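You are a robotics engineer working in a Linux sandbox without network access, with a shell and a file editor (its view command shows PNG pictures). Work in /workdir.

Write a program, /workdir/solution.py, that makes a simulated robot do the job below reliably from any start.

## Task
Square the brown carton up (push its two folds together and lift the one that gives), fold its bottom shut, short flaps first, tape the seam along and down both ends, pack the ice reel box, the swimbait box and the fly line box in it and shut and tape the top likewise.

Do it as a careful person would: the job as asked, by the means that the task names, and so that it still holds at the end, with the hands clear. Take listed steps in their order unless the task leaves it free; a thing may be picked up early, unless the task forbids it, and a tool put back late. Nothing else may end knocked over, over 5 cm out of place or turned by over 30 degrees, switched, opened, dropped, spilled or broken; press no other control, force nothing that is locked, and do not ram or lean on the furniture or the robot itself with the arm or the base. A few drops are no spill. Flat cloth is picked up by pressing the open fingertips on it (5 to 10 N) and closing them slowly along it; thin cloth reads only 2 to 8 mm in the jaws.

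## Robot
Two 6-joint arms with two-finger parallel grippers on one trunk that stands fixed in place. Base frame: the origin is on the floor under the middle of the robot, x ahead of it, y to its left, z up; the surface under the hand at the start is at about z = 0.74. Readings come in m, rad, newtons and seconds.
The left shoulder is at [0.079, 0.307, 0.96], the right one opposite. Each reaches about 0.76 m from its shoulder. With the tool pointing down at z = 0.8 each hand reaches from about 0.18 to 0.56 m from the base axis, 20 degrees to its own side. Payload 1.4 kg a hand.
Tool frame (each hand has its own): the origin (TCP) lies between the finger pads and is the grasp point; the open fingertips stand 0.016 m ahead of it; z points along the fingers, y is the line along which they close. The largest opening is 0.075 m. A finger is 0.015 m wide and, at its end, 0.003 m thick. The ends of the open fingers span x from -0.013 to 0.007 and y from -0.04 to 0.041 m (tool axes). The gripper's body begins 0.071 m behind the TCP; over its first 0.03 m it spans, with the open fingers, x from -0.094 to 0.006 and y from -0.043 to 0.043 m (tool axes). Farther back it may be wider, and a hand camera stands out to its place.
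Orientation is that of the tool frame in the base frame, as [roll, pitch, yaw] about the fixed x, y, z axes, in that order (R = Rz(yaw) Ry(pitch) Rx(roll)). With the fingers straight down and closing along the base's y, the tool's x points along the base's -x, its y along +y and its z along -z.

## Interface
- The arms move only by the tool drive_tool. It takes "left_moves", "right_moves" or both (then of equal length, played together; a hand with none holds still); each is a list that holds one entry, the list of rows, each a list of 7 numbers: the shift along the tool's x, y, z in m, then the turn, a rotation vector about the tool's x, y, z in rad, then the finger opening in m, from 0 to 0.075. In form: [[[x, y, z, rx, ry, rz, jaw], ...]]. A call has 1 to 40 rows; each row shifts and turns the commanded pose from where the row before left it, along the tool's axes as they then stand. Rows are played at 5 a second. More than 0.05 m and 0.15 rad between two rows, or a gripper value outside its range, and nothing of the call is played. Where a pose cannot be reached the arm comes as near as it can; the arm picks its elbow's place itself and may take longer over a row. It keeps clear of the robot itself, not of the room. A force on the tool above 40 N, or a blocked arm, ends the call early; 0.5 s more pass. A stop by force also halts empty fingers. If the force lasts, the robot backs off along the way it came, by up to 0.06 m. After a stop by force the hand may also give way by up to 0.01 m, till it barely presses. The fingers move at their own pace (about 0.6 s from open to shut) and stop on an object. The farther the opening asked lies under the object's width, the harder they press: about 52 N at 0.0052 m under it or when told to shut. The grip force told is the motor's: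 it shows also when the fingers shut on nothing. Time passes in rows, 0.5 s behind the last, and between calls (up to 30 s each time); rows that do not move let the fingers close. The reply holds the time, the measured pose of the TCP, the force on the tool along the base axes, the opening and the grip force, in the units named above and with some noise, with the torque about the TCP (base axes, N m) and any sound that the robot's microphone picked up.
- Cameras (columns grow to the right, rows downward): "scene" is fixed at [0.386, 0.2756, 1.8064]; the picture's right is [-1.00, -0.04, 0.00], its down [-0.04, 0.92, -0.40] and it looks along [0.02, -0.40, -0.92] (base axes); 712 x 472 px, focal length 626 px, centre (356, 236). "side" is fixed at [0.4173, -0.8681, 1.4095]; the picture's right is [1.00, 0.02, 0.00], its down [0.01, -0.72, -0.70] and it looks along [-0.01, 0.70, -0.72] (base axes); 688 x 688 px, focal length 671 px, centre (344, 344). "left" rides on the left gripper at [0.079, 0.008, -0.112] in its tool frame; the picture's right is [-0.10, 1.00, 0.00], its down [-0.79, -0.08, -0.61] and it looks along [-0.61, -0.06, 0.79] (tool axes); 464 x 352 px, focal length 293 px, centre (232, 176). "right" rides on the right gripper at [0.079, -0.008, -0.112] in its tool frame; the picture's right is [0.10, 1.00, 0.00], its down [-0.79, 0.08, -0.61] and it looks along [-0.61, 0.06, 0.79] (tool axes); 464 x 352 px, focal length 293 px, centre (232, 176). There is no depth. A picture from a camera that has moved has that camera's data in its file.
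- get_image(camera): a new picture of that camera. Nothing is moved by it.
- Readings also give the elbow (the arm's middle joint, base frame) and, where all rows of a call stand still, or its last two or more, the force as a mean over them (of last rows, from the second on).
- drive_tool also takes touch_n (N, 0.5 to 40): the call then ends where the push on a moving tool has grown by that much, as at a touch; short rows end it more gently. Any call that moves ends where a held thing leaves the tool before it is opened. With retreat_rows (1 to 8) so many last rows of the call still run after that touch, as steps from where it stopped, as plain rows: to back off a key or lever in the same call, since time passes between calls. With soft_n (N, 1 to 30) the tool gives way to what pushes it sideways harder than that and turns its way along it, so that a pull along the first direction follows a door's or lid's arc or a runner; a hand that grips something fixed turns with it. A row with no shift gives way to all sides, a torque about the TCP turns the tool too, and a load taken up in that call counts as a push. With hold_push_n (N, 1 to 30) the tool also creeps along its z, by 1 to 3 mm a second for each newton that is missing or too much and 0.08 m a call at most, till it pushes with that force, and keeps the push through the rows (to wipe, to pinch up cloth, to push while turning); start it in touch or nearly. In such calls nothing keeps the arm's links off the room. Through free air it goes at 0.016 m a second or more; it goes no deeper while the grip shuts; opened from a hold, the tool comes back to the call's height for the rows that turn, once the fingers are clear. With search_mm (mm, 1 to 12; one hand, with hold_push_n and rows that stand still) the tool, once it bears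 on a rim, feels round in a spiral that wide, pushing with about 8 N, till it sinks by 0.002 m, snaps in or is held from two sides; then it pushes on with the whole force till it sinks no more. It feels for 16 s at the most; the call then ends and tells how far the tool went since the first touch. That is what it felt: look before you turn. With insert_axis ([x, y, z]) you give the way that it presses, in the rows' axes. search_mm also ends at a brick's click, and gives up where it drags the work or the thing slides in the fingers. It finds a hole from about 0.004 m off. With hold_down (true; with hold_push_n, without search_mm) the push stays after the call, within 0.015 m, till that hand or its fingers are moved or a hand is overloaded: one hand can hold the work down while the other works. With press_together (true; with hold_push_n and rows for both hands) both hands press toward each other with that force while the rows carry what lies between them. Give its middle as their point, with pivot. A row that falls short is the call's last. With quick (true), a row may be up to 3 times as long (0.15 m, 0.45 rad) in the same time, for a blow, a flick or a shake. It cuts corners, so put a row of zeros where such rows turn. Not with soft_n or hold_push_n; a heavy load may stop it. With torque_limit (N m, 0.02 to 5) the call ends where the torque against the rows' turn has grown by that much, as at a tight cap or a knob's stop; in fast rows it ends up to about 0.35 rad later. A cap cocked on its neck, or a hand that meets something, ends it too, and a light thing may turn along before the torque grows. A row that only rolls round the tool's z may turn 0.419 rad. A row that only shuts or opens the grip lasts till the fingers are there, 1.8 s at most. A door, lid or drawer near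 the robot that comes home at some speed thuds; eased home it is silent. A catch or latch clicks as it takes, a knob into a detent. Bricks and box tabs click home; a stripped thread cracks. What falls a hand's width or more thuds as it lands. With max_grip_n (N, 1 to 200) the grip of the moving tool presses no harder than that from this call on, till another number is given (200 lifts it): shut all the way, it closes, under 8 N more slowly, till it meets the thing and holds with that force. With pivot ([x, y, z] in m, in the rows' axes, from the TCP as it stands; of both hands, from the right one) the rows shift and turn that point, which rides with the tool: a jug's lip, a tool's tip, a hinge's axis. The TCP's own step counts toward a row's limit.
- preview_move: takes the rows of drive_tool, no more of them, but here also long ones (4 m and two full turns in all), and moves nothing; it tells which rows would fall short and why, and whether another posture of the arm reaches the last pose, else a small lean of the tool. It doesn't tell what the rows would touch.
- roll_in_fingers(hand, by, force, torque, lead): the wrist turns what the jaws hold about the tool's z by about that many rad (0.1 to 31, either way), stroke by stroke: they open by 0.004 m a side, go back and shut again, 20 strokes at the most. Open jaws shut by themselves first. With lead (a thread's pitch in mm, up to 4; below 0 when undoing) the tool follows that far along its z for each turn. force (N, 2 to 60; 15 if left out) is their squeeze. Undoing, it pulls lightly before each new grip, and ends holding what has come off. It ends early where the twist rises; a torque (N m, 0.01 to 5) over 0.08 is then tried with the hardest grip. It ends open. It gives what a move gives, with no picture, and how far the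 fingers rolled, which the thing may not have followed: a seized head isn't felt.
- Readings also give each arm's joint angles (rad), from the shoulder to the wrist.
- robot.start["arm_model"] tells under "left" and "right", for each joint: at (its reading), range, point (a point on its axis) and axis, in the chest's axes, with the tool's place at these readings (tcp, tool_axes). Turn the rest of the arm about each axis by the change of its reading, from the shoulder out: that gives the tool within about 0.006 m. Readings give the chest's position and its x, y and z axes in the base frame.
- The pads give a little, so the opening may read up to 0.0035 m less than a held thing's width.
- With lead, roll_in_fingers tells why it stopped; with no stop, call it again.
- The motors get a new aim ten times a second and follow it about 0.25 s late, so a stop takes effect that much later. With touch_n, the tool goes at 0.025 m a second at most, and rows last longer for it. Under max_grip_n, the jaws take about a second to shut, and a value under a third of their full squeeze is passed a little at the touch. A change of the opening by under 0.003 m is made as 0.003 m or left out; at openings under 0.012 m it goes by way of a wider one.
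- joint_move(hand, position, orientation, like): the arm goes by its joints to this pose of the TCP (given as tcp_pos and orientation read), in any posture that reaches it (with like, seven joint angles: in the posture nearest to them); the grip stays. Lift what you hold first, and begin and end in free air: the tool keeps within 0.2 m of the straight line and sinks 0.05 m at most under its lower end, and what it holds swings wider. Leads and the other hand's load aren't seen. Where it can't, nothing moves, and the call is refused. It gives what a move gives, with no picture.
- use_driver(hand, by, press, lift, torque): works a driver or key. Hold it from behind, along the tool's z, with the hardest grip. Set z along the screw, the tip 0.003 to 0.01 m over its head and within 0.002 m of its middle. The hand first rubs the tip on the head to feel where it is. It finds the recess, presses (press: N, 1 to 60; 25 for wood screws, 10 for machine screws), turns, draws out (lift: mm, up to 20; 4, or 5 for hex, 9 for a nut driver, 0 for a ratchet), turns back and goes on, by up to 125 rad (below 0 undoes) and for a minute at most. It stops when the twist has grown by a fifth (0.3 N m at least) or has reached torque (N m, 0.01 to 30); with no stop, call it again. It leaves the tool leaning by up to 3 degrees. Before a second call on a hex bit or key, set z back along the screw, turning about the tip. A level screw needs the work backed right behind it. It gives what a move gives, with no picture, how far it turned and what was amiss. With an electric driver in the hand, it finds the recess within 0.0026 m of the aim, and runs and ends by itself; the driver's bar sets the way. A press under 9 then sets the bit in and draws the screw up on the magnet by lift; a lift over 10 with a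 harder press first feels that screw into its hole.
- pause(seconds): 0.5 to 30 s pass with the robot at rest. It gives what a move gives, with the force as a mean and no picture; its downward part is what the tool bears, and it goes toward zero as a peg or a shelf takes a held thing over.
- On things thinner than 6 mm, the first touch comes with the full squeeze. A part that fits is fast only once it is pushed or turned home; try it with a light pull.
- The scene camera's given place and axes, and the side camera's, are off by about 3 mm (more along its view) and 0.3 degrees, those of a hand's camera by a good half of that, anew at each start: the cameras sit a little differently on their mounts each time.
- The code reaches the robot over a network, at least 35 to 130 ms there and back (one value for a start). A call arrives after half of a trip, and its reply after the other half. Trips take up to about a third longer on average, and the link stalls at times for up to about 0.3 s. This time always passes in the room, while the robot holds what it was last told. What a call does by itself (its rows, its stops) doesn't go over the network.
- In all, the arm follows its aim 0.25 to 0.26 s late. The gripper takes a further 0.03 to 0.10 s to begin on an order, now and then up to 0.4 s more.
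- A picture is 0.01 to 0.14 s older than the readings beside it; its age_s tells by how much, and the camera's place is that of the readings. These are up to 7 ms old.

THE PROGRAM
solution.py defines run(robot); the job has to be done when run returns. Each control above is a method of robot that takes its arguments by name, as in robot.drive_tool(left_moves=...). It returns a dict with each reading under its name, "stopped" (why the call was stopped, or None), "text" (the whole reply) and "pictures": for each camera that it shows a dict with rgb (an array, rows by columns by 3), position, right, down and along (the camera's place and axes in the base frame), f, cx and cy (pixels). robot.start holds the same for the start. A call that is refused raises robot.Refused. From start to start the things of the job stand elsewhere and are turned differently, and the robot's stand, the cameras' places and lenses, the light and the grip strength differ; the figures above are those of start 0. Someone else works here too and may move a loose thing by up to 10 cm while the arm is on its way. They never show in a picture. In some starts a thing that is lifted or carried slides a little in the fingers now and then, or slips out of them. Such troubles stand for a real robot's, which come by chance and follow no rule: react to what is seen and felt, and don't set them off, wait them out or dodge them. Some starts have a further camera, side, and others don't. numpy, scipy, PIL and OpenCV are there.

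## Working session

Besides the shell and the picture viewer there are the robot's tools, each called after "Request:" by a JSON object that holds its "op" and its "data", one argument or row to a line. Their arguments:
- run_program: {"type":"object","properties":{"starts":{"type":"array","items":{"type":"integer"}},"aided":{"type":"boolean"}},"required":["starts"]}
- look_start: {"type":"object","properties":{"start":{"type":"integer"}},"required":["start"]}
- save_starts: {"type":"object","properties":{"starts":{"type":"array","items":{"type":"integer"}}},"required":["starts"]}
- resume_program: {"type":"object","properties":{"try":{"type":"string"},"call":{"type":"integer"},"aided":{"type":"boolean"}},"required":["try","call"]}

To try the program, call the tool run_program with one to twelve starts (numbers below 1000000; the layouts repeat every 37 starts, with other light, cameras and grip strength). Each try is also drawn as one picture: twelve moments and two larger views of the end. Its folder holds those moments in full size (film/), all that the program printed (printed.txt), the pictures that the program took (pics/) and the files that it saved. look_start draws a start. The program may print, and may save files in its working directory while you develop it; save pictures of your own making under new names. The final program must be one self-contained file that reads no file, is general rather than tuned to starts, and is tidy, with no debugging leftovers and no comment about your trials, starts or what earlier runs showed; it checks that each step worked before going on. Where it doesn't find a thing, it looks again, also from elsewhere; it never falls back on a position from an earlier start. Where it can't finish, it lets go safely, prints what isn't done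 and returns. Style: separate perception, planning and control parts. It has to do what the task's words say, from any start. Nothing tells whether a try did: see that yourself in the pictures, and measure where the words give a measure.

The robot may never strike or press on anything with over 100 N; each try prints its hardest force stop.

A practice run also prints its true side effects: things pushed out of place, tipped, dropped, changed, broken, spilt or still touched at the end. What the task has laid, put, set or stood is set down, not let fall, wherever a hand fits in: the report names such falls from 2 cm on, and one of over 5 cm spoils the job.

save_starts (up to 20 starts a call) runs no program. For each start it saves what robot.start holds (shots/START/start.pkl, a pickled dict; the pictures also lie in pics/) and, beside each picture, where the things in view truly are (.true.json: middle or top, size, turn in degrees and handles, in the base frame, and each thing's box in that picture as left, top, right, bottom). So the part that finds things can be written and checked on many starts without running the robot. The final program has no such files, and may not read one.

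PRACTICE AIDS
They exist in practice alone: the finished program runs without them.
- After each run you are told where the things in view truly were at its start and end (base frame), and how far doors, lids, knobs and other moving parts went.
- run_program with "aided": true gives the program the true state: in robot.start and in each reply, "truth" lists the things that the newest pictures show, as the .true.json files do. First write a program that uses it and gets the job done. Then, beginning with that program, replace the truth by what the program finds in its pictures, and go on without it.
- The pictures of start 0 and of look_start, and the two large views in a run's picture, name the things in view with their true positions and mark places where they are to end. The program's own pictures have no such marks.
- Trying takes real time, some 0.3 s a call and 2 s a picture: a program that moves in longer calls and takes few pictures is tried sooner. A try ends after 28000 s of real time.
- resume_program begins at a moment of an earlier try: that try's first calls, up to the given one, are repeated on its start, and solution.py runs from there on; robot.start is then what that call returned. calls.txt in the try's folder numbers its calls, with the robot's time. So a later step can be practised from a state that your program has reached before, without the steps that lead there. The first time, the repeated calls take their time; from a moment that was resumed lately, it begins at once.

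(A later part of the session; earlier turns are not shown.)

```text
truly, at the start (base frame, m): ice reel box middle [0.379, 0.107, 0.76], turned -167.0 degrees; brown carton inside top [0.288, -0.109, 0.818], turned -71.0 degrees; swimbait box middle [0.554, 0.142, 0.755], turned 85.0 degrees; fly line box middle [0.411, 0.234, 0.757], turned -142.0 degrees; brown carton back wall middle [0.379, -0.236, 0.751], turned to 178.0 degrees (shut 90.0, open 0.0); brown carton back bottom flap middle [0.295, -0.265, 0.751], turned to 0.0 degrees (shut 90.0, open 0.0); brown carton right wall middle [0.391, -0.269, 0.744], turned to 2.0 degrees (shut 90.0, open 0.0); brown carton back top flap middle [0.463, -0.207, 0.751], turned to 0.0 degrees (shut 90.0, open 0.0); brown carton right bottom flap middle [0.31, -0.297, 0.744], turned to -0.0 degrees (shut 90.0, open 0.0); brown carton front bottom flap middle [0.247, -0.123, 0.742], turned to 0.0 degrees (shut 90.0, open 0.0); brown carton left wall middle [0.319, -0.061, 0.748], turned to 2.0 degrees (shut 90.0, open 0.0); brown carton right top flap middle [0.471, -0.242, 0.744], turned to -0.0 degrees (shut 90.0, open 0.0); brown carton left bottom flap middle [0.239, -0.089, 0.748], turned to 0.0 degrees (shut 90.0, open 0.0); brown carton front top flap middle [0.415, -0.065, 0.742], turned to 0.0 degrees (shut 90.0, open 0.0); brown carton left top flap middle [0.399, -0.033, 0.748], turned to 0.0 degrees (shut 90.0, open 0.0); red tape gun middle [0.414, -0.496, 0.769], turned 10.0 degrees
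truly, at the end (base frame, m): brown carton middle [0.469, -0.12, 0.792], turned -37.0 degrees; red tape gun middle [0.416, -0.496, 0.769], turned 11.0 degrees; brown carton back wall middle [0.381, -0.246, 0.792], turned to 92.6 degrees (shut 90.0, open 0.0); brown carton back top flap middle [0.404, -0.216, 0.843], turned to 90.3 degrees (shut 90.0, open 0.0); brown carton right top flap middle [0.483, -0.229, 0.839], turned to 90.1 degrees (shut 90.0, open 0.0); brown carton left top flap middle [0.367, -0.137, 0.839], turned to 90.1 degrees (shut 90.0, open 0.0); brown carton back bottom flap middle [0.404, -0.216, 0.742], turned to 90.0 degrees (shut 90.0, open 0.0); brown carton right wall middle [0.514, -0.251, 0.792], turned to 87.4 degrees (shut 90.0, open 0.0); brown carton front top flap middle [0.446, -0.15, 0.843], turned to 90.3 degrees (shut 90.0, open 0.0); brown carton left wall middle [0.336, -0.116, 0.792], turned to 87.4 degrees (shut 90.0, open 0.0)
truly, parts that move: brown carton back wall turns from 90 (shut) to 0 (open) degrees: 178 at the start, 45 to 178 on the way, 92.6 at the end; brown carton back bottom flap turns from 90 (shut) to 0 (open) degrees: 0 at the start, 0 to 90.3 on the way, 90 at the end; brown carton right wall turns from 90 (shut) to 0 (open) degrees: 2 at the start, 2 to 135 on the way, 87.4 at the end; brown carton back top flap turns from 90 (shut) to 0 (open) degrees: 0 at the start, -1.4 to 90.4 on the way, 90.3 at the end; brown carton right bottom flap turns from 90 (shut) to 0 (open) degrees: -0 at the start, -1 to 147.6 on the way, 89.7 at the end; brown carton front bottom flap turns from 90 (shut) to 0 (open) degrees: 0 at the start, 0 to 90.4 on the way, 90.1 at the end; brown carton left wall turns from 90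 (shut) to 0 (open) degrees: 2 at the start, 2 to 135 on the way, 87.4 at the end; brown carton right top flap turns from 90 (shut) to 0 (open) degrees: -0 at the start, -5.2 to 148.1 on the way, 90.1 at the end
trying again: the swimbait box is not where it was
The carton is packed and taped shut.

start 287: the program ran to its end; ended at 1222 s after 699 calls; force stops 0; side effects: none; picture: runs/125_start287/film.png
truly, at the start (base frame, m): brown carton middle [0.307, -0.014, 0.742], turned -86.0 degrees; ice reel box middle [0.363, 0.247, 0.76], turned -10.0 degrees; brown carton inside top [0.263, -0.017, 0.818], turned -86.0 degrees; swimbait box middle [0.582, 0.224, 0.755], turned -98.0 degrees; fly line box middle [0.471, 0.29, 0.757], turned 97.0 degrees; brown carton left wall middle [0.305, 0.021, 0.748], turned to 2.0 degrees (shut 90.0, open 0.0); brown carton left bottom flap middle [0.22, 0.015, 0.748], turned to 0.0 degrees (shut 90.0, open 0.0); brown carton front bottom flap middle [0.218, -0.02, 0.742], turned to 0.0 degrees (shut 90.0, open 0.0); brown carton back wall middle [0.317, -0.164, 0.751], turned to 178.0 degrees (shut 90.0, open 0.0); brown carton back bottom flap middle [0.229, -0.17, 0.751], turned to 0.0 degrees (shut 90.0, open 0.0); brown carton left top flap middle [0.389, 0.027, 0.748], turned to 0.0 degrees (shut 90.0, open 0.0); brown carton front top flap middle [0.396, -0.008, 0.742], turned to 0.0 degrees (shut 90.0, open 0.0); brown carton right wall middle [0.32, -0.199, 0.744], turned to 2.0 degrees (shut 90.0, open 0.0); brown carton right bottom flap middle [0.235, -0.205, 0.744], turned to -0.0 degrees (shut 90.0, open 0.0); brown carton back top flap middle [0.406, -0.158, 0.751], turned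 to 0.0 degrees (shut 90.0, open 0.0); brown carton right top flap middle [0.404, -0.193, 0.744], turned to -0.0 degrees (shut 90.0, open 0.0)
truly, at the end (base frame, m): brown carton middle [0.469, -0.123, 0.792], turned -39.0 degrees; brown carton back top flap middle [0.402, -0.217, 0.843], turned to 90.3 degrees (shut 90.0, open 0.0); red tape gun middle [0.416, -0.395, 0.769], turned 10.0 degrees; brown carton back wall middle [0.378, -0.247, 0.792], turned to 92.6 degrees (shut 90.0, open 0.0); brown carton right top flap middle [0.48, -0.232, 0.839], turned to 90.3 degrees (shut 90.0, open 0.0); brown carton left top flap middle [0.367, -0.137, 0.839], turned to 90.9 degrees (shut 90.0, open 0.0); brown carton front top flap middle [0.445, -0.153, 0.843], turned to 90.3 degrees (shut 90.0, open 0.0); brown carton right wall middle [0.51, -0.255, 0.792], turned to 87.4 degrees (shut 90.0, open 0.0); brown carton back bottom flap middle [0.402, -0.217, 0.742], turned to 90.0 degrees (shut 90.0, open 0.0); brown carton left wall middle [0.336, -0.115, 0.792], turned to 87.4 degrees (shut 90.0, open 0.0)
truly, parts that move: brown carton left wall turns from 90 (shut) to 0 (open) degrees: 2 at the start, 2 to 135 on the way, 87.4 at the end; brown carton left bottom flap turns from 90 (shut) to 0 (open) degrees: 0 at the start, -5.3 to 148.4 on the way, 89.7 at the end; brown carton front bottom flap turns from 90 (shut) to 0 (open) degrees: 0 at the start, 0 to 90.4 on the way, 90 at the end; brown carton back wall turns from 90 (shut) to 0 (open) degrees: 178 at the start, 45 to 178 on the way, 92.6 at the end; brown carton back bottom flap turns from 90 (shut) to 0 (open) degrees: 0 at the start, -1.1 to 90.3 on the way, 90 at the end; brown carton left top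 flap turns from 90 (shut) to 0 (open) degrees: 0 at the start, 0 to 150.4 on the way, 90.9 at the end; brown carton front top flap turns from 90 (shut) to 0 (open) degrees: 0 at the start, 0 to 90.3 on the way, 90.3 at the end; brown carton right wall turns from 90 (shut) to 0 (open) degrees: 2 at the start, 2 to 135 on the way, 87.4 at the end
trying again: the fly line box is not where it was
The carton is packed and taped shut.

start 290: the program ran to its end; ended at 1164 s after 695 calls; force stops 0; side effects: none; picture: runs/125_start290/film.png
truly, at the start (base frame, m): brown carton middle [0.325, -0.199, 0.742], turned -74.0 degrees; ice reel box middle [0.233, 0.033, 0.76], turned -143.0 degrees; brown carton inside top [0.282, -0.211, 0.818], turned -74.0 degrees; swimbait box middle [0.34, 0.032, 0.755], turned -101.0 degrees; fly line box middle [0.454, 0.037, 0.757], turned -77.0 degrees; brown carton left wall middle [0.315, -0.165, 0.748], turned to 2.0 degrees (shut 90.0, open 0.0); brown carton left bottom flap middle [0.233, -0.189, 0.748], turned to 0.0 degrees (shut 90.0, open 0.0); brown carton front bottom flap middle [0.239, -0.224, 0.742], turned to 0.0 degrees (shut 90.0, open 0.0); brown carton back wall middle [0.367, -0.343, 0.751], turned to 178.0 degrees (shut 90.0, open 0.0); brown carton left top flap middle [0.396, -0.141, 0.748], turned to 0.0 degrees (shut 90.0, open 0.0); brown carton back bottom flap middle [0.282, -0.368, 0.751], turned to 0.0 degrees (shut 90.0, open 0.0); brown carton front top flap middle [0.41, -0.174, 0.742], turned to 0.0 degrees (shut 90.0, open 0.0); brown carton back top flap middle [0.452, -0.317, 0.751], turned to 0.0 degrees (shut 90.0, open 0.0); carton leaflet middle [0.656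, -0.162, 0.873], turned -98.0 degrees; red tape gun middle [0.364, -0.596, 0.769], turned 10.0 degrees
truly, at the end (base frame, m): brown carton middle [0.444, -0.141, 0.792], turned -55.0 degrees; red tape gun middle [0.366, -0.596, 0.769], turned 10.0 degrees; brown carton back top flap middle [0.35, -0.209, 0.843], turned to 90.3 degrees (shut 90.0, open 0.0); brown carton back wall middle [0.319, -0.231, 0.792], turned to 91.1 degrees (shut 90.0, open 0.0); brown carton right top flap middle [0.423, -0.247, 0.839], turned to 90.3 degrees (shut 90.0, open 0.0); brown carton right wall middle [0.445, -0.278, 0.792], turned to 88.9 degrees (shut 90.0, open 0.0); brown carton front top flap middle [0.412, -0.163, 0.843], turned to 90.3 degrees (shut 90.0, open 0.0); brown carton left top flap middle [0.34, -0.125, 0.839], turned to 90.1 degrees (shut 90.0, open 0.0); brown carton front bottom flap middle [0.412, -0.163, 0.742], turned to 90.0 degrees (shut 90.0, open 0.0); brown carton left wall middle [0.317, -0.095, 0.792], turned to 88.9 degrees (shut 90.0, open 0.0)
truly, parts that move: brown carton left wall turns from 90 (shut) to 0 (open) degrees: 2 at the start, 2 to 135 on the way, 88.9 at the end; brown carton left bottom flap turns from 90 (shut) to 0 (open) degrees: 0 at the start, -5.2 to 146.9 on the way, 89.7 at the end; brown carton front bottom flap turns from 90 (shut) to 0 (open) degrees: 0 at the start, -0.1 to 90.3 on the way, 90 at the end; brown carton back wall turns from 90 (shut) to 0 (open) degrees: 178 at the start, 45 to 178 on the way, 91.1 at the end; brown carton left top flap turns from 90 (shut) to 0 (open) degrees: 0 at the start, 0 to 143.5 on the way, 90.1 at the end; brown carton back bottom flap turns from 90 (shut) to 0 (open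) degrees: 0 at the start, -1.5 to 90.3 on the way, 90 at the end; brown carton front top flap turns from 90 (shut) to 0 (open) degrees: 0 at the start, 0 to 90.3 on the way, 90.3 at the end; brown carton back top flap turns from 90 (shut) to 0 (open) degrees: 0 at the start, -1.6 to 90.3 on the way, 90.3 at the end
The carton is packed and taped shut.

start 259: the program ran to its end; ended at 1194 s after 714 calls; force stops 0; side effects: none; picture: runs/125_start259/film.png
truly, at the start (base frame, m): brown carton middle [0.421, -0.241, 0.742], turned -97.0 degrees; ice reel box middle [0.646, 0.127, 0.76], turned -164.0 degrees; brown carton inside top [0.376, -0.236, 0.818], turned -97.0 degrees; swimbait box middle [0.503, 0.061, 0.755], turned -95.0 degrees; fly line box middle [0.344, -0.005, 0.757], turned 53.0 degrees; brown carton left bottom flap middle [0.34, -0.196, 0.748], turned to 0.0 degrees (shut 90.0, open 0.0); brown carton front bottom flap middle [0.332, -0.231, 0.742], turned to 0.0 degrees (shut 90.0, open 0.0); brown carton left wall middle [0.425, -0.206, 0.748], turned to 2.0 degrees (shut 90.0, open 0.0); brown carton back bottom flap middle [0.315, -0.38, 0.751], turned to 0.0 degrees (shut 90.0, open 0.0); brown carton left top flap middle [0.509, -0.216, 0.748], turned to 0.0 degrees (shut 90.0, open 0.0); brown carton back wall middle [0.403, -0.39, 0.751], turned to 178.0 degrees (shut 90.0, open 0.0); brown carton front top flap middle [0.509, -0.252, 0.742], turned to 0.0 degrees (shut 90.0, open 0.0); brown carton right bottom flap middle [0.314, -0.415, 0.744], turned to -0.0 degrees (shut 90.0, open 0.0); brown carton right wall middle [0.399, -0.425, 0.744], turned to 2.0 degrees (shut 90.0, open 0.0); brown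 carton back top flap middle [0.491, -0.401, 0.751], turned to 0.0 degrees (shut 90.0, open 0.0); brown carton right top flap middle [0.483, -0.435, 0.744], turned to -0.0 degrees (shut 90.0, open 0.0)
truly, at the end (base frame, m): brown carton middle [0.47, -0.126, 0.792], turned -41.0 degrees; brown carton back top flap middle [0.399, -0.217, 0.843], turned to 90.3 degrees (shut 90.0, open 0.0); brown carton back wall middle [0.373, -0.246, 0.792], turned to 92.6 degrees (shut 90.0, open 0.0); brown carton right top flap middle [0.476, -0.236, 0.839], turned to 90.0 degrees (shut 90.0, open 0.0); brown carton left top flap middle [0.367, -0.136, 0.839], turned to 90.0 degrees (shut 90.0, open 0.0); brown carton front top flap middle [0.445, -0.155, 0.843], turned to 90.3 degrees (shut 90.0, open 0.0); brown carton right wall middle [0.506, -0.26, 0.792], turned to 87.4 degrees (shut 90.0, open 0.0); brown carton back bottom flap middle [0.399, -0.217, 0.742], turned to 90.0 degrees (shut 90.0, open 0.0); brown carton left wall middle [0.337, -0.112, 0.792], turned to 87.4 degrees (shut 90.0, open 0.0); red tape gun middle [0.467, -0.598, 0.769], turned 10.0 degrees
truly, parts that move: brown carton left bottom flap turns from 90 (shut) to 0 (open) degrees: 0 at the start, -6.2 to 146.7 on the way, 89.7 at the end; brown carton front bottom flap turns from 90 (shut) to 0 (open) degrees: 0 at the start, 0 to 90.3 on the way, 90 at the end; brown carton left wall turns from 90 (shut) to 0 (open) degrees: 2 at the start, 2 to 135 on the way, 87.4 at the end; brown carton back bottom flap turns from 90 (shut) to 0 (open) degrees: 0 at the start, 0 to 90.3 on the way, 90 at the end; brown carton left top flap turns from 90 (shut) to 0 (open) degrees: 0 at the start,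 0 to 143.7 on the way, 90 at the end; brown carton back wall turns from 90 (shut) to 0 (open) degrees: 178 at the start, 45 to 178 on the way, 92.6 at the end; brown carton front top flap turns from 90 (shut) to 0 (open) degrees: 0 at the start, 0 to 90.3 on the way, 90.3 at the end; brown carton right bottom flap turns from 90 (shut) to 0 (open) degrees: -0 at the start, -1.3 to 146 on the way, 89.7 at the end
trying again: the tape has parted
The carton is packed and taped shut.

start 260: the program ran to its end; ended at 1171 s after 678 calls; force stops 0; side effects: none; picture: runs/125_start260/film.png
truly, at the start (base frame, m): brown carton middle [0.393, -0.163, 0.742], turned -74.0 degrees; ice reel box middle [0.383, 0.038, 0.76], turned 133.0 degrees; brown carton inside top [0.35, -0.175, 0.818], turned -74.0 degrees; swimbait box middle [0.361, 0.17, 0.755], turned 70.0 degrees; fly line box middle [0.556, 0.131, 0.757], turned 63.0 degrees; brown carton back bottom flap middle [0.349, -0.331, 0.751], turned to 0.0 degrees (shut 90.0, open 0.0); brown carton back wall middle [0.434, -0.307, 0.751], turned to 178.0 degrees (shut 90.0, open 0.0); brown carton right bottom flap middle [0.362, -0.364, 0.744], turned to -0.0 degrees (shut 90.0, open 0.0); brown carton right wall middle [0.444, -0.341, 0.744], turned to 2.0 degrees (shut 90.0, open 0.0); brown carton front bottom flap middle [0.308, -0.187, 0.742], turned to 0.0 degrees (shut 90.0, open 0.0); brown carton left bottom flap middle [0.302, -0.152, 0.748], turned to 0.0 degrees (shut 90.0, open 0.0); brown carton left wall middle [0.383, -0.129, 0.748], turned to 2.0 degrees (shut 90.0, open 0.0); brown carton back top flap middle [0.52, -0.282, 0.751], turned to 0.0 degrees (shut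 90.0, open 0.0); brown carton right top flap middle [0.525, -0.317, 0.744], turned to -0.0 degrees (shut 90.0, open 0.0); brown carton front top flap middle [0.479, -0.138, 0.742], turned to 0.0 degrees (shut 90.0, open 0.0); brown carton left top flap middle [0.465, -0.106, 0.748], turned to 0.0 degrees (shut 90.0, open 0.0)
truly, at the end (base frame, m): brown carton middle [0.47, -0.126, 0.792], turned -40.0 degrees; brown carton back top flap middle [0.401, -0.219, 0.843], turned to 90.3 degrees (shut 90.0, open 0.0); brown carton back wall middle [0.377, -0.248, 0.792], turned to 92.6 degrees (shut 90.0, open 0.0); brown carton right top flap middle [0.479, -0.236, 0.839], turned to 90.1 degrees (shut 90.0, open 0.0); red tape gun middle [0.463, -0.549, 0.769], turned 9.0 degrees; brown carton left top flap middle [0.368, -0.138, 0.839], turned to 90.4 degrees (shut 90.0, open 0.0); brown carton front top flap middle [0.446, -0.155, 0.843], turned to 90.3 degrees (shut 90.0, open 0.0); brown carton right wall middle [0.509, -0.259, 0.792], turned to 87.4 degrees (shut 90.0, open 0.0); brown carton back bottom flap middle [0.401, -0.219, 0.742], turned to 90.0 degrees (shut 90.0, open 0.0); brown carton left wall middle [0.338, -0.115, 0.792], turned to 87.4 degrees (shut 90.0, open 0.0)
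truly, parts that move: brown carton back bottom flap turns from 90 (shut) to 0 (open) degrees: 0 at the start, 0 to 90.3 on the way, 90 at the end; brown carton back wall turns from 90 (shut) to 0 (open) degrees: 178 at the start, 45 to 178 on the way, 92.6 at the end; brown carton right bottom flap turns from 90 (shut) to 0 (open) degrees: -0 at the start, -1.3 to 146.9 on the way, 89.7 at the end; brown carton right wall turns from 90 (shut) to 0 (open) degrees: 2 at the start, 2 to 135 on the way, 87.4 at the end; brown carton front bottom flap turns from 90 (shut) to 0 (open) degrees: 0 at the start, -1.5 to 90.3 on the way, 90 at the end; brown carton left bottom flap turns from 90 (shut) to 0 (open) degrees: 0 at the start, -5.2 to 147.9 on the way, 89.7 at the end; brown carton left wall turns from 90 (shut) to 0 (open) degrees: 2 at the start, 2 to 135 on the way, 87.4 at the end; brown carton back top flap turns from 90 (shut) to 0 (open) degrees: 0 at the start, -1 to 90.4 on the way, 90.3 at the end
trying again: the ice reel box is not where it was
The carton is packed and taped shut.

start 261: the program ran to its end; ended at 1147 s after 689 calls; force stops 0; side effects: none; picture: runs/125_start261/film.png
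truly, at the start (base frame, m): brown carton middle [0.328, -0.194, 0.742], turned -59.0 degrees; ice reel box middle [0.359, 0.145, 0.76], turned -146.0 degrees; brown carton inside top [0.289, -0.216, 0.818], turned -59.0 degrees; swimbait box middle [0.218, 0.112, 0.755], turned -65.0 degrees; fly line box middle [0.562, 0.115, 0.757], turned -133.0 degrees; brown carton back bottom flap middle [0.328, -0.368, 0.751], turned to 0.0 degrees (shut 90.0, open 0.0); brown carton back wall middle [0.405, -0.322, 0.751], turned to 178.0 degrees (shut 90.0, open 0.0); brown carton front bottom flap middle [0.251, -0.239, 0.742], turned to 0.0 degrees (shut 90.0, open 0.0); brown carton left bottom flap middle [0.237, -0.207, 0.748], turned to 0.0 degrees (shut 90.0, open 0.0); brown carton left top flap middle [0.382, -0.12, 0.748], turned to 0.0 degrees (shut 90.0, open 0.0); brown carton left wall middle [0.309, -0.163, 0.748], turned to 2.0 degrees (shut 90.0, open 0.0); brown carton right bottom flap middle [0.35, -0.396, 0.744], turned to -0.0 degrees (shut 90.0, open 0.0); brown carton right wall middle [0.423, -0.352, 0.744], turned to 2.0 degrees (shut 90.0, open 0.0); brown carton back top flap middle [0.481, -0.276, 0.751], turned to 0.0 degrees (shut 90.0, open 0.0); brown carton front top flap middle [0.404, -0.148, 0.742], turned to 0.0 degrees (shut 90.0, open 0.0); brown carton right top flap middle [0.495, -0.309, 0.744], turned to -0.0 degrees (shut 90.0, open 0.0)
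truly, at the end (base frame, m): brown carton middle [0.474, -0.128, 0.792], turned -38.0 degrees; red tape gun middle [0.369, -0.548, 0.769], turned 21.0 degrees; brown carton back top flap middle [0.409, -0.224, 0.843], turned to 90.3 degrees (shut 90.0, open 0.0); brown carton back wall middle [0.386, -0.254, 0.792], turned to 92.6 degrees (shut 90.0, open 0.0); brown carton right top flap middle [0.488, -0.237, 0.839], turned to 90.2 degrees (shut 90.0, open 0.0); brown carton left top flap middle [0.373, -0.145, 0.839], turned to 90.2 degrees (shut 90.0, open 0.0); brown carton front top flap middle [0.451, -0.159, 0.843], turned to 90.3 degrees (shut 90.0, open 0.0); brown carton right wall middle [0.519, -0.26, 0.792], turned to 87.4 degrees (shut 90.0, open 0.0); brown carton back bottom flap middle [0.409, -0.224, 0.742], turned to 90.0 degrees (shut 90.0, open 0.0); brown carton left wall middle [0.341, -0.123, 0.792], turned to 87.4 degrees (shut 90.0, open 0.0)
truly, parts that move: brown carton back bottom flap turns from 90 (shut) to 0 (open) degrees: 0 at the start, 0 to 90.3 on the way, 90 at the end; brown carton back wall turns from 90 (shut) to 0 (open) degrees: 178 at the start, 45 to 178 on the way, 92.6 at the end; brown carton front bottom flap turns from 90 (shut) to 0 (open) degrees: 0 at the start, 0 to 90.3 on the way, 90.1 at the end; brown carton left bottom flap turns from 90 (shut) to 0 (open) degrees: 0 at the start, -5.3 to 145.1 on the way, 89.7 at the end; brown carton left top flap turns from 90 (shut) to 0 (open) degrees: 0 at the start, 0 to 146.7 on the way, 90.2 at the end; brown carton left wall turns from 90 (shut) to 0 (open) degrees: 2 at the start, 2 to 135 on the way, 87.4 at the end; brown carton right bottom flap turns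 from 90 (shut) to 0 (open) degrees: -0 at the start, -0.2 to 146.8 on the way, 89.7 at the end; brown carton right wall turns from 90 (shut) to 0 (open) degrees: 2 at the start, 2 to 135 on the way, 87.4 at the end
trying again: the fly line box is not where it was
The carton is packed and taped shut.

start 263: the program ran to its end; ended at 1187 s after 674 calls; force stops 0; side effects: none; picture: runs/125_start263/film.png
truly, at the start (base frame, m): brown carton middle [0.342, -0.228, 0.742], turned -72.0 degrees; ice reel box middle [0.275, -0.032, 0.76], turned 180.0 degrees; brown carton inside top [0.299, -0.242, 0.818], turned -72.0 degrees; swimbait box middle [0.41, 0.169, 0.755], turned -56.0 degrees; fly line box middle [0.445, 0.015, 0.757], turned 175.0 degrees; brown carton front bottom flap middle [0.257, -0.255, 0.742], turned to 0.0 degrees (shut 90.0, open 0.0); brown carton left bottom flap middle [0.25, -0.221, 0.748], turned to 0.0 degrees (shut 90.0, open 0.0); brown carton back bottom flap middle [0.303, -0.398, 0.751], turned to 0.0 degrees (shut 90.0, open 0.0); brown carton left wall middle [0.331, -0.195, 0.748], turned to 2.0 degrees (shut 90.0, open 0.0); brown carton back wall middle [0.388, -0.371, 0.751], turned to 178.0 degrees (shut 90.0, open 0.0); brown carton right bottom flap middle [0.318, -0.43, 0.744], turned to -0.0 degrees (shut 90.0, open 0.0); brown carton left top flap middle [0.412, -0.169, 0.748], turned to 0.0 degrees (shut 90.0, open 0.0); brown carton right wall middle [0.399, -0.404, 0.744], turned to 2.0 degrees (shut 90.0, open 0.0); brown carton front top flap middle [0.426, -0.201, 0.742], turned to 0.0 degrees (shut 90.0, open 0.0); brown carton back top flap middle [0.472, -0.343, 0.751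], turned to 0.0 degrees (shut 90.0, open 0.0); brown carton right top flap middle [0.48, -0.378, 0.744], turned to -0.0 degrees (shut 90.0, open 0.0)
truly, at the end (base frame, m): brown carton middle [0.469, -0.122, 0.792], turned -41.0 degrees; brown carton back top flap middle [0.398, -0.214, 0.843], turned to 90.3 degrees (shut 90.0, open 0.0); brown carton right top flap middle [0.476, -0.232, 0.839], turned to 90.0 degrees (shut 90.0, open 0.0); brown carton back wall middle [0.373, -0.242, 0.792], turned to 92.6 degrees (shut 90.0, open 0.0); brown carton left top flap middle [0.367, -0.133, 0.839], turned to 90.0 degrees (shut 90.0, open 0.0); brown carton front top flap middle [0.444, -0.151, 0.843], turned to 90.3 degrees (shut 90.0, open 0.0); brown carton right wall middle [0.505, -0.256, 0.792], turned to 87.4 degrees (shut 90.0, open 0.0); brown carton left wall middle [0.337, -0.109, 0.792], turned to 87.4 degrees (shut 90.0, open 0.0); brown carton back bottom flap middle [0.398, -0.214, 0.742], turned to 90.0 degrees (shut 90.0, open 0.0); red tape gun middle [0.419, -0.607, 0.769], turned 23.0 degrees
truly, parts that move: brown carton front bottom flap turns from 90 (shut) to 0 (open) degrees: 0 at the start, -0.8 to 90.3 on the way, 90 at the end; brown carton left bottom flap turns from 90 (shut) to 0 (open) degrees: 0 at the start, -5.2 to 147.6 on the way, 89.7 at the end; brown carton back bottom flap turns from 90 (shut) to 0 (open) degrees: 0 at the start, 0 to 90.3 on the way, 90 at the end; brown carton left wall turns from 90 (shut) to 0 (open) degrees: 2 at the start, 2 to 135 on the way, 87.4 at the end; brown carton back wall turns from 90 (shut) to 0 (open) degrees: 178 at the start, 45 to 178 on the way, 92.6 at the end; brown carton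 right bottom flap turns from 90 (shut) to 0 (open) degrees: -0 at the start, -0.7 to 143.9 on the way, 89.7 at the end; brown carton left top flap turns from 90 (shut) to 0 (open) degrees: 0 at the start, 0 to 146.3 on the way, 90 at the end; brown carton right wall turns from 90 (shut) to 0 (open) degrees: 2 at the start, 2 to 135 on the way, 87.4 at the end
trying again: the swimbait box is not where it was
The carton is packed and taped shut.

start 266: the program ran to its end; ended at 1269 s after 717 calls; force stops 0; side effects: none; picture: runs/125_start266/film.png
truly, at the start (base frame, m): brown carton middle [0.314, -0.22, 0.742], turned -47.0 degrees; ice reel box middle [0.281, 0.12, 0.76], turned 81.0 degrees; brown carton inside top [0.281, -0.25, 0.818], turned -47.0 degrees; swimbait box middle [0.391, 0.06, 0.755], turned -91.0 degrees; fly line box middle [0.483, 0.015, 0.757], turned 31.0 degrees; brown carton back bottom flap middle [0.351, -0.39, 0.751], turned to 0.0 degrees (shut 90.0, open 0.0); brown carton front bottom flap middle [0.249, -0.28, 0.742], turned to 0.0 degrees (shut 90.0, open 0.0); brown carton back wall middle [0.416, -0.329, 0.751], turned to 178.0 degrees (shut 90.0, open 0.0); brown carton right bottom flap middle [0.378, -0.413, 0.744], turned to -0.0 degrees (shut 90.0, open 0.0); brown carton left bottom flap middle [0.228, -0.252, 0.748], turned to 0.0 degrees (shut 90.0, open 0.0); brown carton right wall middle [0.44, -0.355, 0.744], turned to 2.0 degrees (shut 90.0, open 0.0); brown carton left wall middle [0.29, -0.194, 0.748], turned to 2.0 degrees (shut 90.0, open 0.0); brown carton back top flap middle [0.481, -0.268, 0.751], turned to 0.0 degrees (shut 90.0, open 0.0); brown carton right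 top flap middle [0.502, -0.296, 0.744], turned to -0.0 degrees (shut 90.0, open 0.0); brown carton front top flap middle [0.378, -0.159, 0.742], turned to 0.0 degrees (shut 90.0, open 0.0); brown carton left top flap middle [0.352, -0.136, 0.748], turned to 0.0 degrees (shut 90.0, open 0.0)
truly, at the end (base frame, m): brown carton middle [0.475, -0.128, 0.792], turned -40.0 degrees; red tape gun middle [0.361, -0.602, 0.769], turned 11.0 degrees; brown carton back wall middle [0.381, -0.249, 0.792], turned to 92.3 degrees (shut 90.0, open 0.0); brown carton back top flap middle [0.405, -0.22, 0.843], turned to 90.3 degrees (shut 90.0, open 0.0); brown carton right top flap middle [0.483, -0.237, 0.839], turned to 90.0 degrees (shut 90.0, open 0.0); brown carton left top flap middle [0.372, -0.14, 0.839], turned to 90.0 degrees (shut 90.0, open 0.0); brown carton back bottom flap middle [0.405, -0.22, 0.742], turned to 90.0 degrees (shut 90.0, open 0.0); brown carton right wall middle [0.513, -0.261, 0.792], turned to 87.7 degrees (shut 90.0, open 0.0); brown carton front top flap middle [0.45, -0.157, 0.843], turned to 90.3 degrees (shut 90.0, open 0.0); brown carton left wall middle [0.342, -0.117, 0.792], turned to 87.7 degrees (shut 90.0, open 0.0)
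truly, parts that move: brown carton back bottom flap turns from 90 (shut) to 0 (open) degrees: 0 at the start, -1.8 to 90.3 on the way, 90 at the end; brown carton front bottom flap turns from 90 (shut) to 0 (open) degrees: 0 at the start, -1.2 to 90.3 on the way, 90 at the end; brown carton back wall turns from 90 (shut) to 0 (open) degrees: 178 at the start, 45 to 178 on the way, 92.3 at the end; brown carton right bottom flap turns from 90 (shut) to 0 (open) degrees: -0 at the start, -1.2 to 147.1 on the way, 89.7 at the end; brown carton left bottom flap turns from 90 (shut) to 0 (open) degrees: 0 at the start, -5.2 to 147.8 on the way, 89.7 at the end; brown carton right wall turns from 90 (shut) to 0 (open) degrees: 2 at the start, 2 to 135 on the way, 87.7 at the end; brown carton left wall turns from 90 (shut) to 0 (open) degrees: 2 at the start, 2 to 135 on the way, 87.7 at the end; brown carton back top flap turns from 90 (shut) to 0 (open) degrees: 0 at the start, -1.1 to 90.4 on the way, 90.3 at the end
The carton is packed and taped shut.

start 267: the program ran to its end; ended at 1331 s after 810 calls; force stops 0; side effects: none; picture: runs/125_start267/film.png
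truly, at the start (base frame, m): brown carton middle [0.554, -0.214, 0.742], turned -93.0 degrees; ice reel box middle [0.379, 0.043, 0.76], turned 153.0 degrees; brown carton inside top [0.509, -0.212, 0.818], turned -93.0 degrees; swimbait box middle [0.533, 0.08, 0.755], turned 137.0 degrees; fly line box middle [0.67, 0.115, 0.757], turned 119.0 degrees; brown carton front bottom flap middle [0.465, -0.209, 0.742], turned to 0.0 degrees (shut 90.0, open 0.0); brown carton left bottom flap middle [0.471, -0.174, 0.748], turned to 0.0 degrees (shut 90.0, open 0.0); brown carton back bottom flap middle [0.456, -0.359, 0.751], turned to 0.0 degrees (shut 90.0, open 0.0); brown carton right bottom flap middle [0.458, -0.394, 0.744], turned to -0.0 degrees (shut 90.0, open 0.0); brown carton left wall middle [0.556, -0.179, 0.748], turned to 2.0 degrees (shut 90.0, open 0.0); brown carton back wall middle [0.545, -0.364, 0.751], turned to 178.0 degrees (shut 90.0, open 0.0); brown carton right wall middle [0.543, -0.399, 0.744], turned to 2.0 degrees (shut 90.0, open 0.0); brown carton left top flap middle [0.64, -0.184, 0.748], turned to 0.0 degrees (shut 90.0, open 0.0); brown carton front top flap middle [0.642, -0.219, 0.742], turned to 0.0 degrees (shut 90.0, open 0.0); brown carton back top flap middle [0.634, -0.369, 0.751], turned to 0.0 degrees (shut 90.0, open 0.0); red tape gun middle [0.514, -0.546, 0.769], turned 10.0 degrees
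truly, at the end (base frame, m): brown carton middle [0.468, -0.119, 0.792], turned -36.0 degrees; brown carton back wall middle [0.384, -0.247, 0.792], turned to 92.6 degrees (shut 90.0, open 0.0); brown carton back top flap middle [0.406, -0.216, 0.843], turned to 90.3 degrees (shut 90.0, open 0.0); brown carton right top flap middle [0.485, -0.227, 0.839], turned to 90.1 degrees (shut 90.0, open 0.0); brown carton left top flap middle [0.367, -0.139, 0.839], turned to 90.0 degrees (shut 90.0, open 0.0); red tape gun middle [0.512, -0.545, 0.769], turned 10.0 degrees; brown carton right wall middle [0.517, -0.248, 0.792], turned to 87.4 degrees (shut 90.0, open 0.0); brown carton front top flap middle [0.445, -0.15, 0.843], turned to 90.3 degrees (shut 90.0, open 0.0); brown carton left wall middle [0.335, -0.118, 0.792], turned to 87.4 degrees (shut 90.0, open 0.0); brown carton front bottom flap middle [0.445, -0.15, 0.742], turned to 90.0 degrees (shut 90.0, open 0.0)
truly, parts that move: brown carton front bottom flap turns from 90 (shut) to 0 (open) degrees: 0 at the start, -1.5 to 90.3 on the way, 90 at the end; brown carton left bottom flap turns from 90 (shut) to 0 (open) degrees: 0 at the start, -5.3 to 145.3 on the way, 89.7 at the end; brown carton back bottom flap turns from 90 (shut) to 0 (open) degrees: 0 at the start, -0.7 to 90.3 on the way, 90 at the end; brown carton right bottom flap turns from 90 (shut) to 0 (open) degrees: -0 at the start, -0.4 to 146.9 on the way, 89.7 at the end; brown carton left wall turns from 90 (shut) to 0 (open) degrees: 2 at the start, 2 to 135 on the way, 87.4 at the end; brown carton back wall turns from 90 (shut) to 0 (open) degrees: 178 at the start, 45 to 178 on the way, 92.6 at the end; brown carton right wall turns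 from 90 (shut) to 0 (open) degrees: 2 at the start, 2 to 135 on the way, 87.4 at the end; brown carton left top flap turns from 90 (shut) to 0 (open) degrees: 0 at the start, -1.7 to 143.6 on the way, 90 at the end
The carton is packed and taped shut.
```

```bash
cd /workdir && cmp solution.py clean_125.py && cat dev/ends.py && python3 dev/ends.py runs/125_start{264,376,299,284,287,290} && ls runs/125_start264 runs/125_start264/film
```

```text
"""ends.py run... : the two close views of each tape inspection of clean runs -> v/a.jpg"""
import sys,glob,os,cv2,numpy as np
rows=[]
for run in sys.argv[1:]:
    P=sorted((int(os.path.basename(f).split('_')[0]),os.path.basename(f).split('_')[1][:-4],f) for f in glob.glob(run+'/pics/*.png'))
    ims=[]
    for i in range(1,len(P)-2):
        a,b,c=P[i:i+3]
        if a[1] in('side','scene') and b[1]=='right' and c[1]=='left' and b[0]-a[0]>1 and c[0]-b[0]>1 and a[0]>250 and P[i-2 if a[1]=='side' else i-1][1]=='right':
            ims.append((b,c))
    row=[]
    for pair in ims[:1]+ims[-1:]:
        for n,cam,f in pair:
            im=cv2.resize(cv2.imread(f)[:290,30:434],(323,232),interpolation=cv2.INTER_AREA);cv2.putText(im,f'{run.split("start")[1]} {n} /{len(ims)}',(3,14),0,.5,(0,255,255));row.append(im)
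    if row: rows.append(np.hstack(row))
    else: print('none',run)
cv2.imwrite('/workdir/v/a.jpg',np.vstack(rows),[1,88])
runs/125_start264:
calls.txt
film
film.png
pics
printed.txt
solution.py

runs/125_start264/film:
00_0s.png
01_588s.png
02_838s.png
03_915s.png
04_1019s.png
05_1098s.png
06_1160s.png
07_1236s.png
08_1294s.png
09_1321s.png
10_1380s.png
11_1419s.png
```

View /workdir/v/a.jpg

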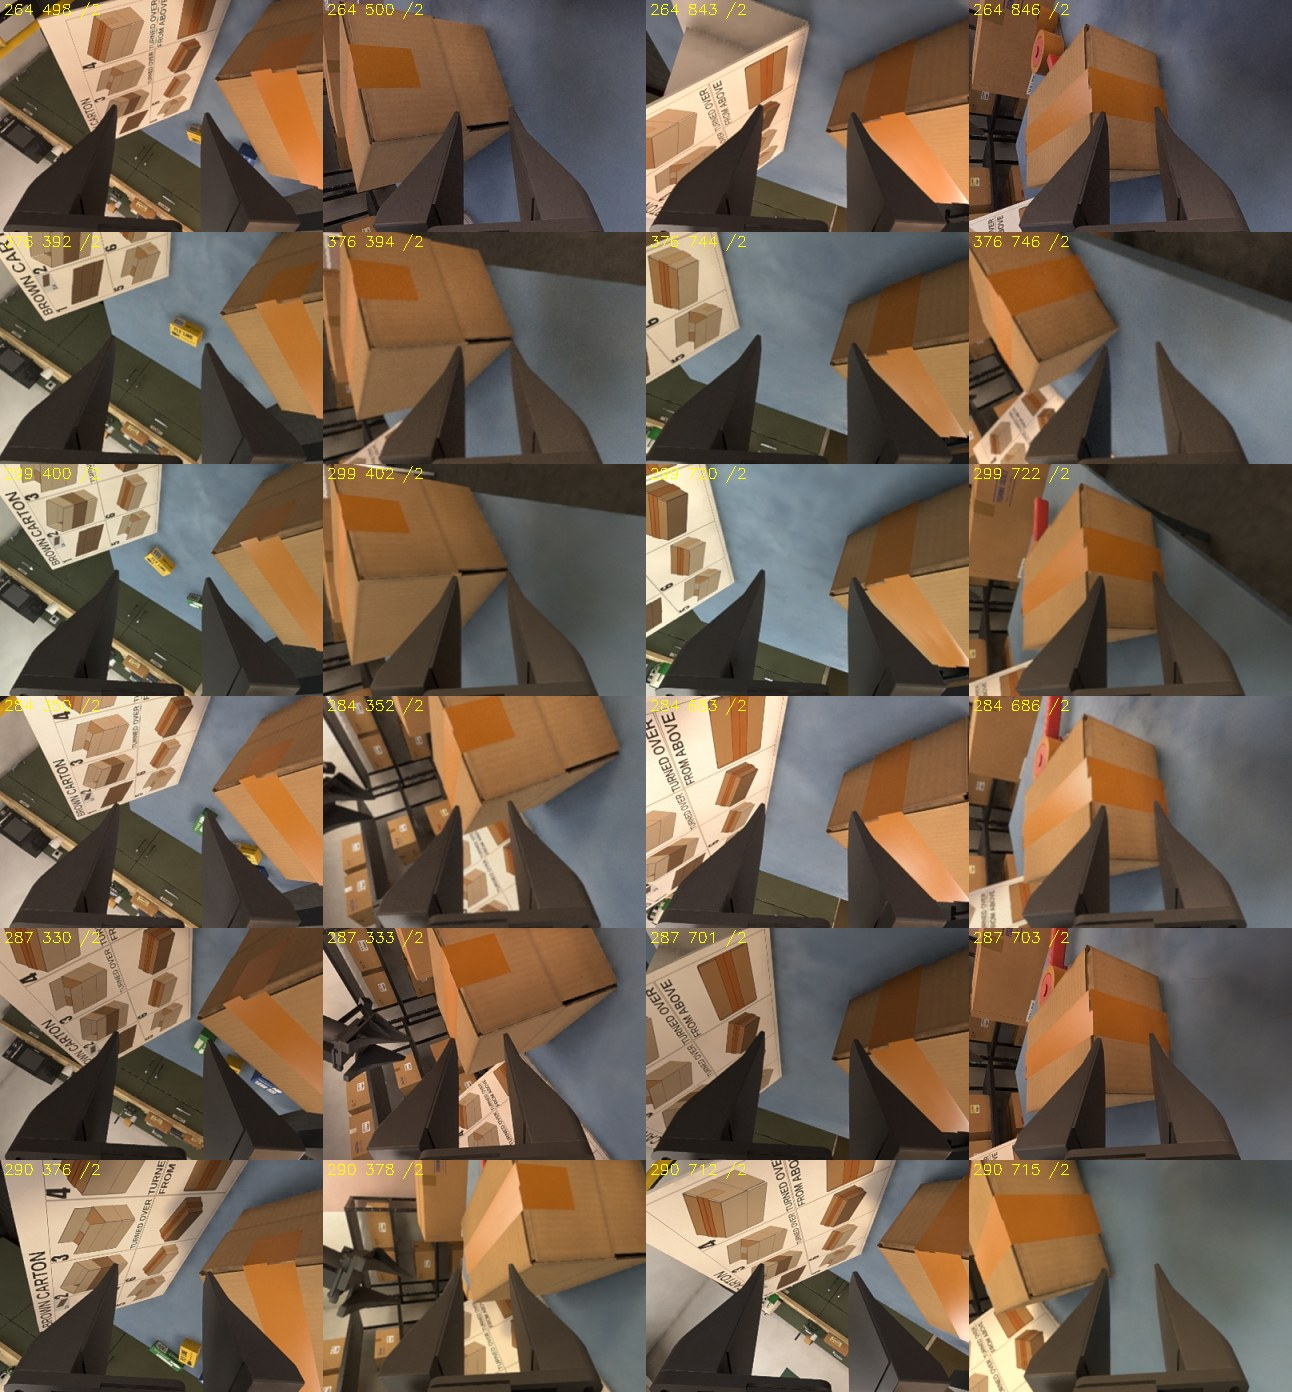

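```bash
cd /workdir && python3 dev/ends.py runs/125_start{259,260,261,263,266,267}
```

```text
(no output)
```

View /workdir/v/a.jpg

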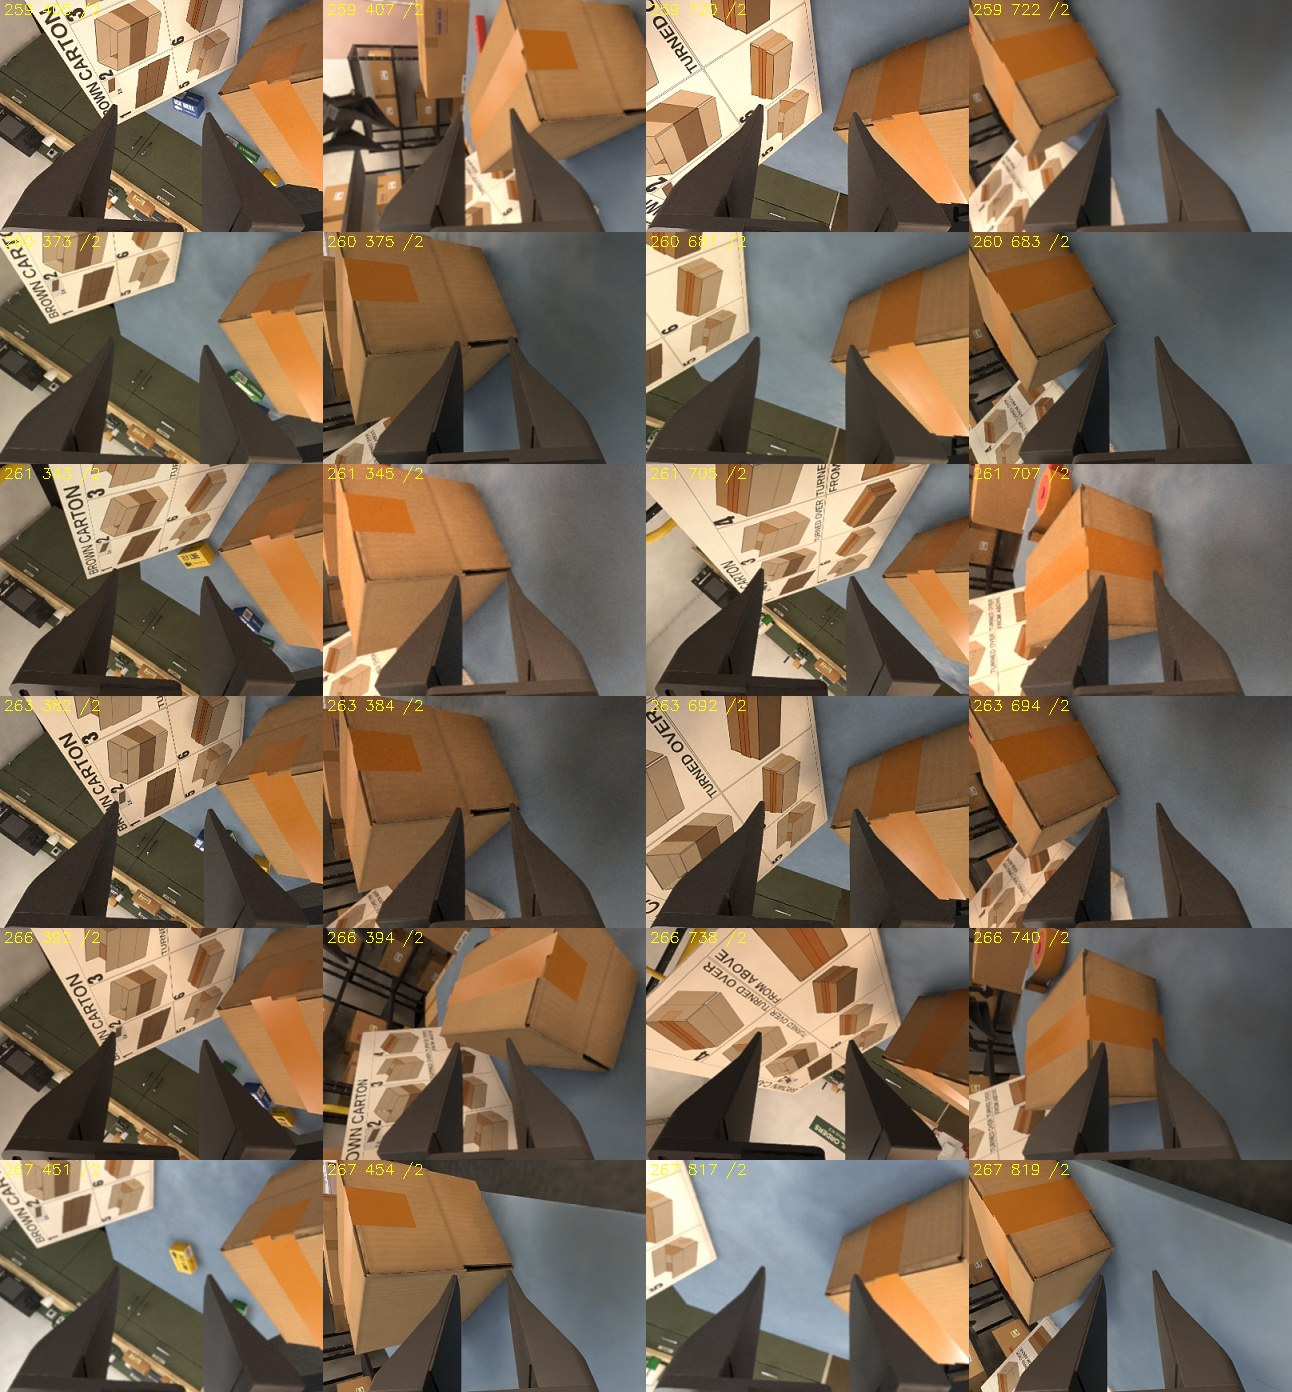

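```bash
cd /workdir && cat dev/mont.py; grep -n "def sees_inside" -A22 src/62_lookout.py; tail -5 runs/125_start264/calls.txt | cut -c1-200; grep -n "max_grip_n" runs/125_start260/calls.txt | cut -c1-160 | head -40; ls runs/125_start260/pics | wc -l
```

```text
#!/usr/bin/env python3
"""mont.py out.jpg cols width files..."""
import sys
from PIL import Image, ImageDraw
out,cols,w=sys.argv[1],int(sys.argv[2]),int(sys.argv[3]); fs=sys.argv[4:]
ims=[Image.open(f).convert('RGB') for f in fs]
ims=[i.resize((w,int(i.height*w/i.width)),Image.LANCZOS) for i in ims]
rows=[ims[i:i+cols] for i in range(0,len(ims),cols)]
H=[max(i.height for i in r) for r in rows]
im=Image.new('RGB',(w*min(cols,len(ims)),sum(H)));y=0;k=0
for r,h in zip(rows,H):
    for j,i in enumerate(r):
        im.paste(i,(j*w,y)); ImageDraw.Draw(im).text((j*w+3,y+3),fs[k].split('/')[-1],fill=(255,255,0));k+=1
    y+=h
im.save(out,quality=88)
207:    def sees_inside(self, hand, name):
208-        """Whether a box shows within the open carton, from where the hand is or else from right above."""
209-        carton, (colour, _) = self.scene.carton, ITEMS[name]
210-        if not carton.stands() or carton.lower.min() < 80 * DEG:
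211-            return False
212-        points = apply(carton.frame, np.column_stack(grid(np.arange(-9, 10) / 100, np.arange(-6, 7) / 100, [0])))
213-
214-        def shows(view):
215-            view.chroma -= TINT_IN_CARTON
216-            coloured = sample(view.like(colour), view.project(points)) > 0.5
217-            return np.sum(view.clear_to(points, carton.blocks()) & coloured) > 8
218-
219-        return shows(self.rig.view(hand)) or any(
220-            shows(self.look(hand, points[::7], facing=unit(Z + 0.3 * carton.frame[:3, :3] @ side))) for side in SIDES)
221-
222-    def inspect_tape(self):
223-        """Whether the long flaps stay shut, and tape lies along the seam and down both ends."""
224-        self.rig.rest(*HANDS)
225-        carton, views = self.scene.carton, self.views()
226-        for hand, end in (("right", X), ("left", -X)):
227-            points = apply(carton.frame, [ON_END * end + LID * Z, ON_END * end - 0.01 * Z, LID * Z])
228-            views.append(self.look(hand, points, facing=carton.frame[:3, :3] @ unit(end + 0.2 * Z), distance=0.26))
229-        self.locate(CARTON, views)
839 1412.6 s get_image
840 1412.8 s get_image
841 1412.9 s get_image
842 1416.4 s drive_tool
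843 1418.8 s drive_tool
728
```

```bash
cd /workdir && python3 dev/mont.py v/b.jpg 4 420 $(for s in 264 376 299 284 287 290 259 260 261 263 266 267; do ls runs/125_start$s/film/11_*; done)
```

```text
(no output)
```

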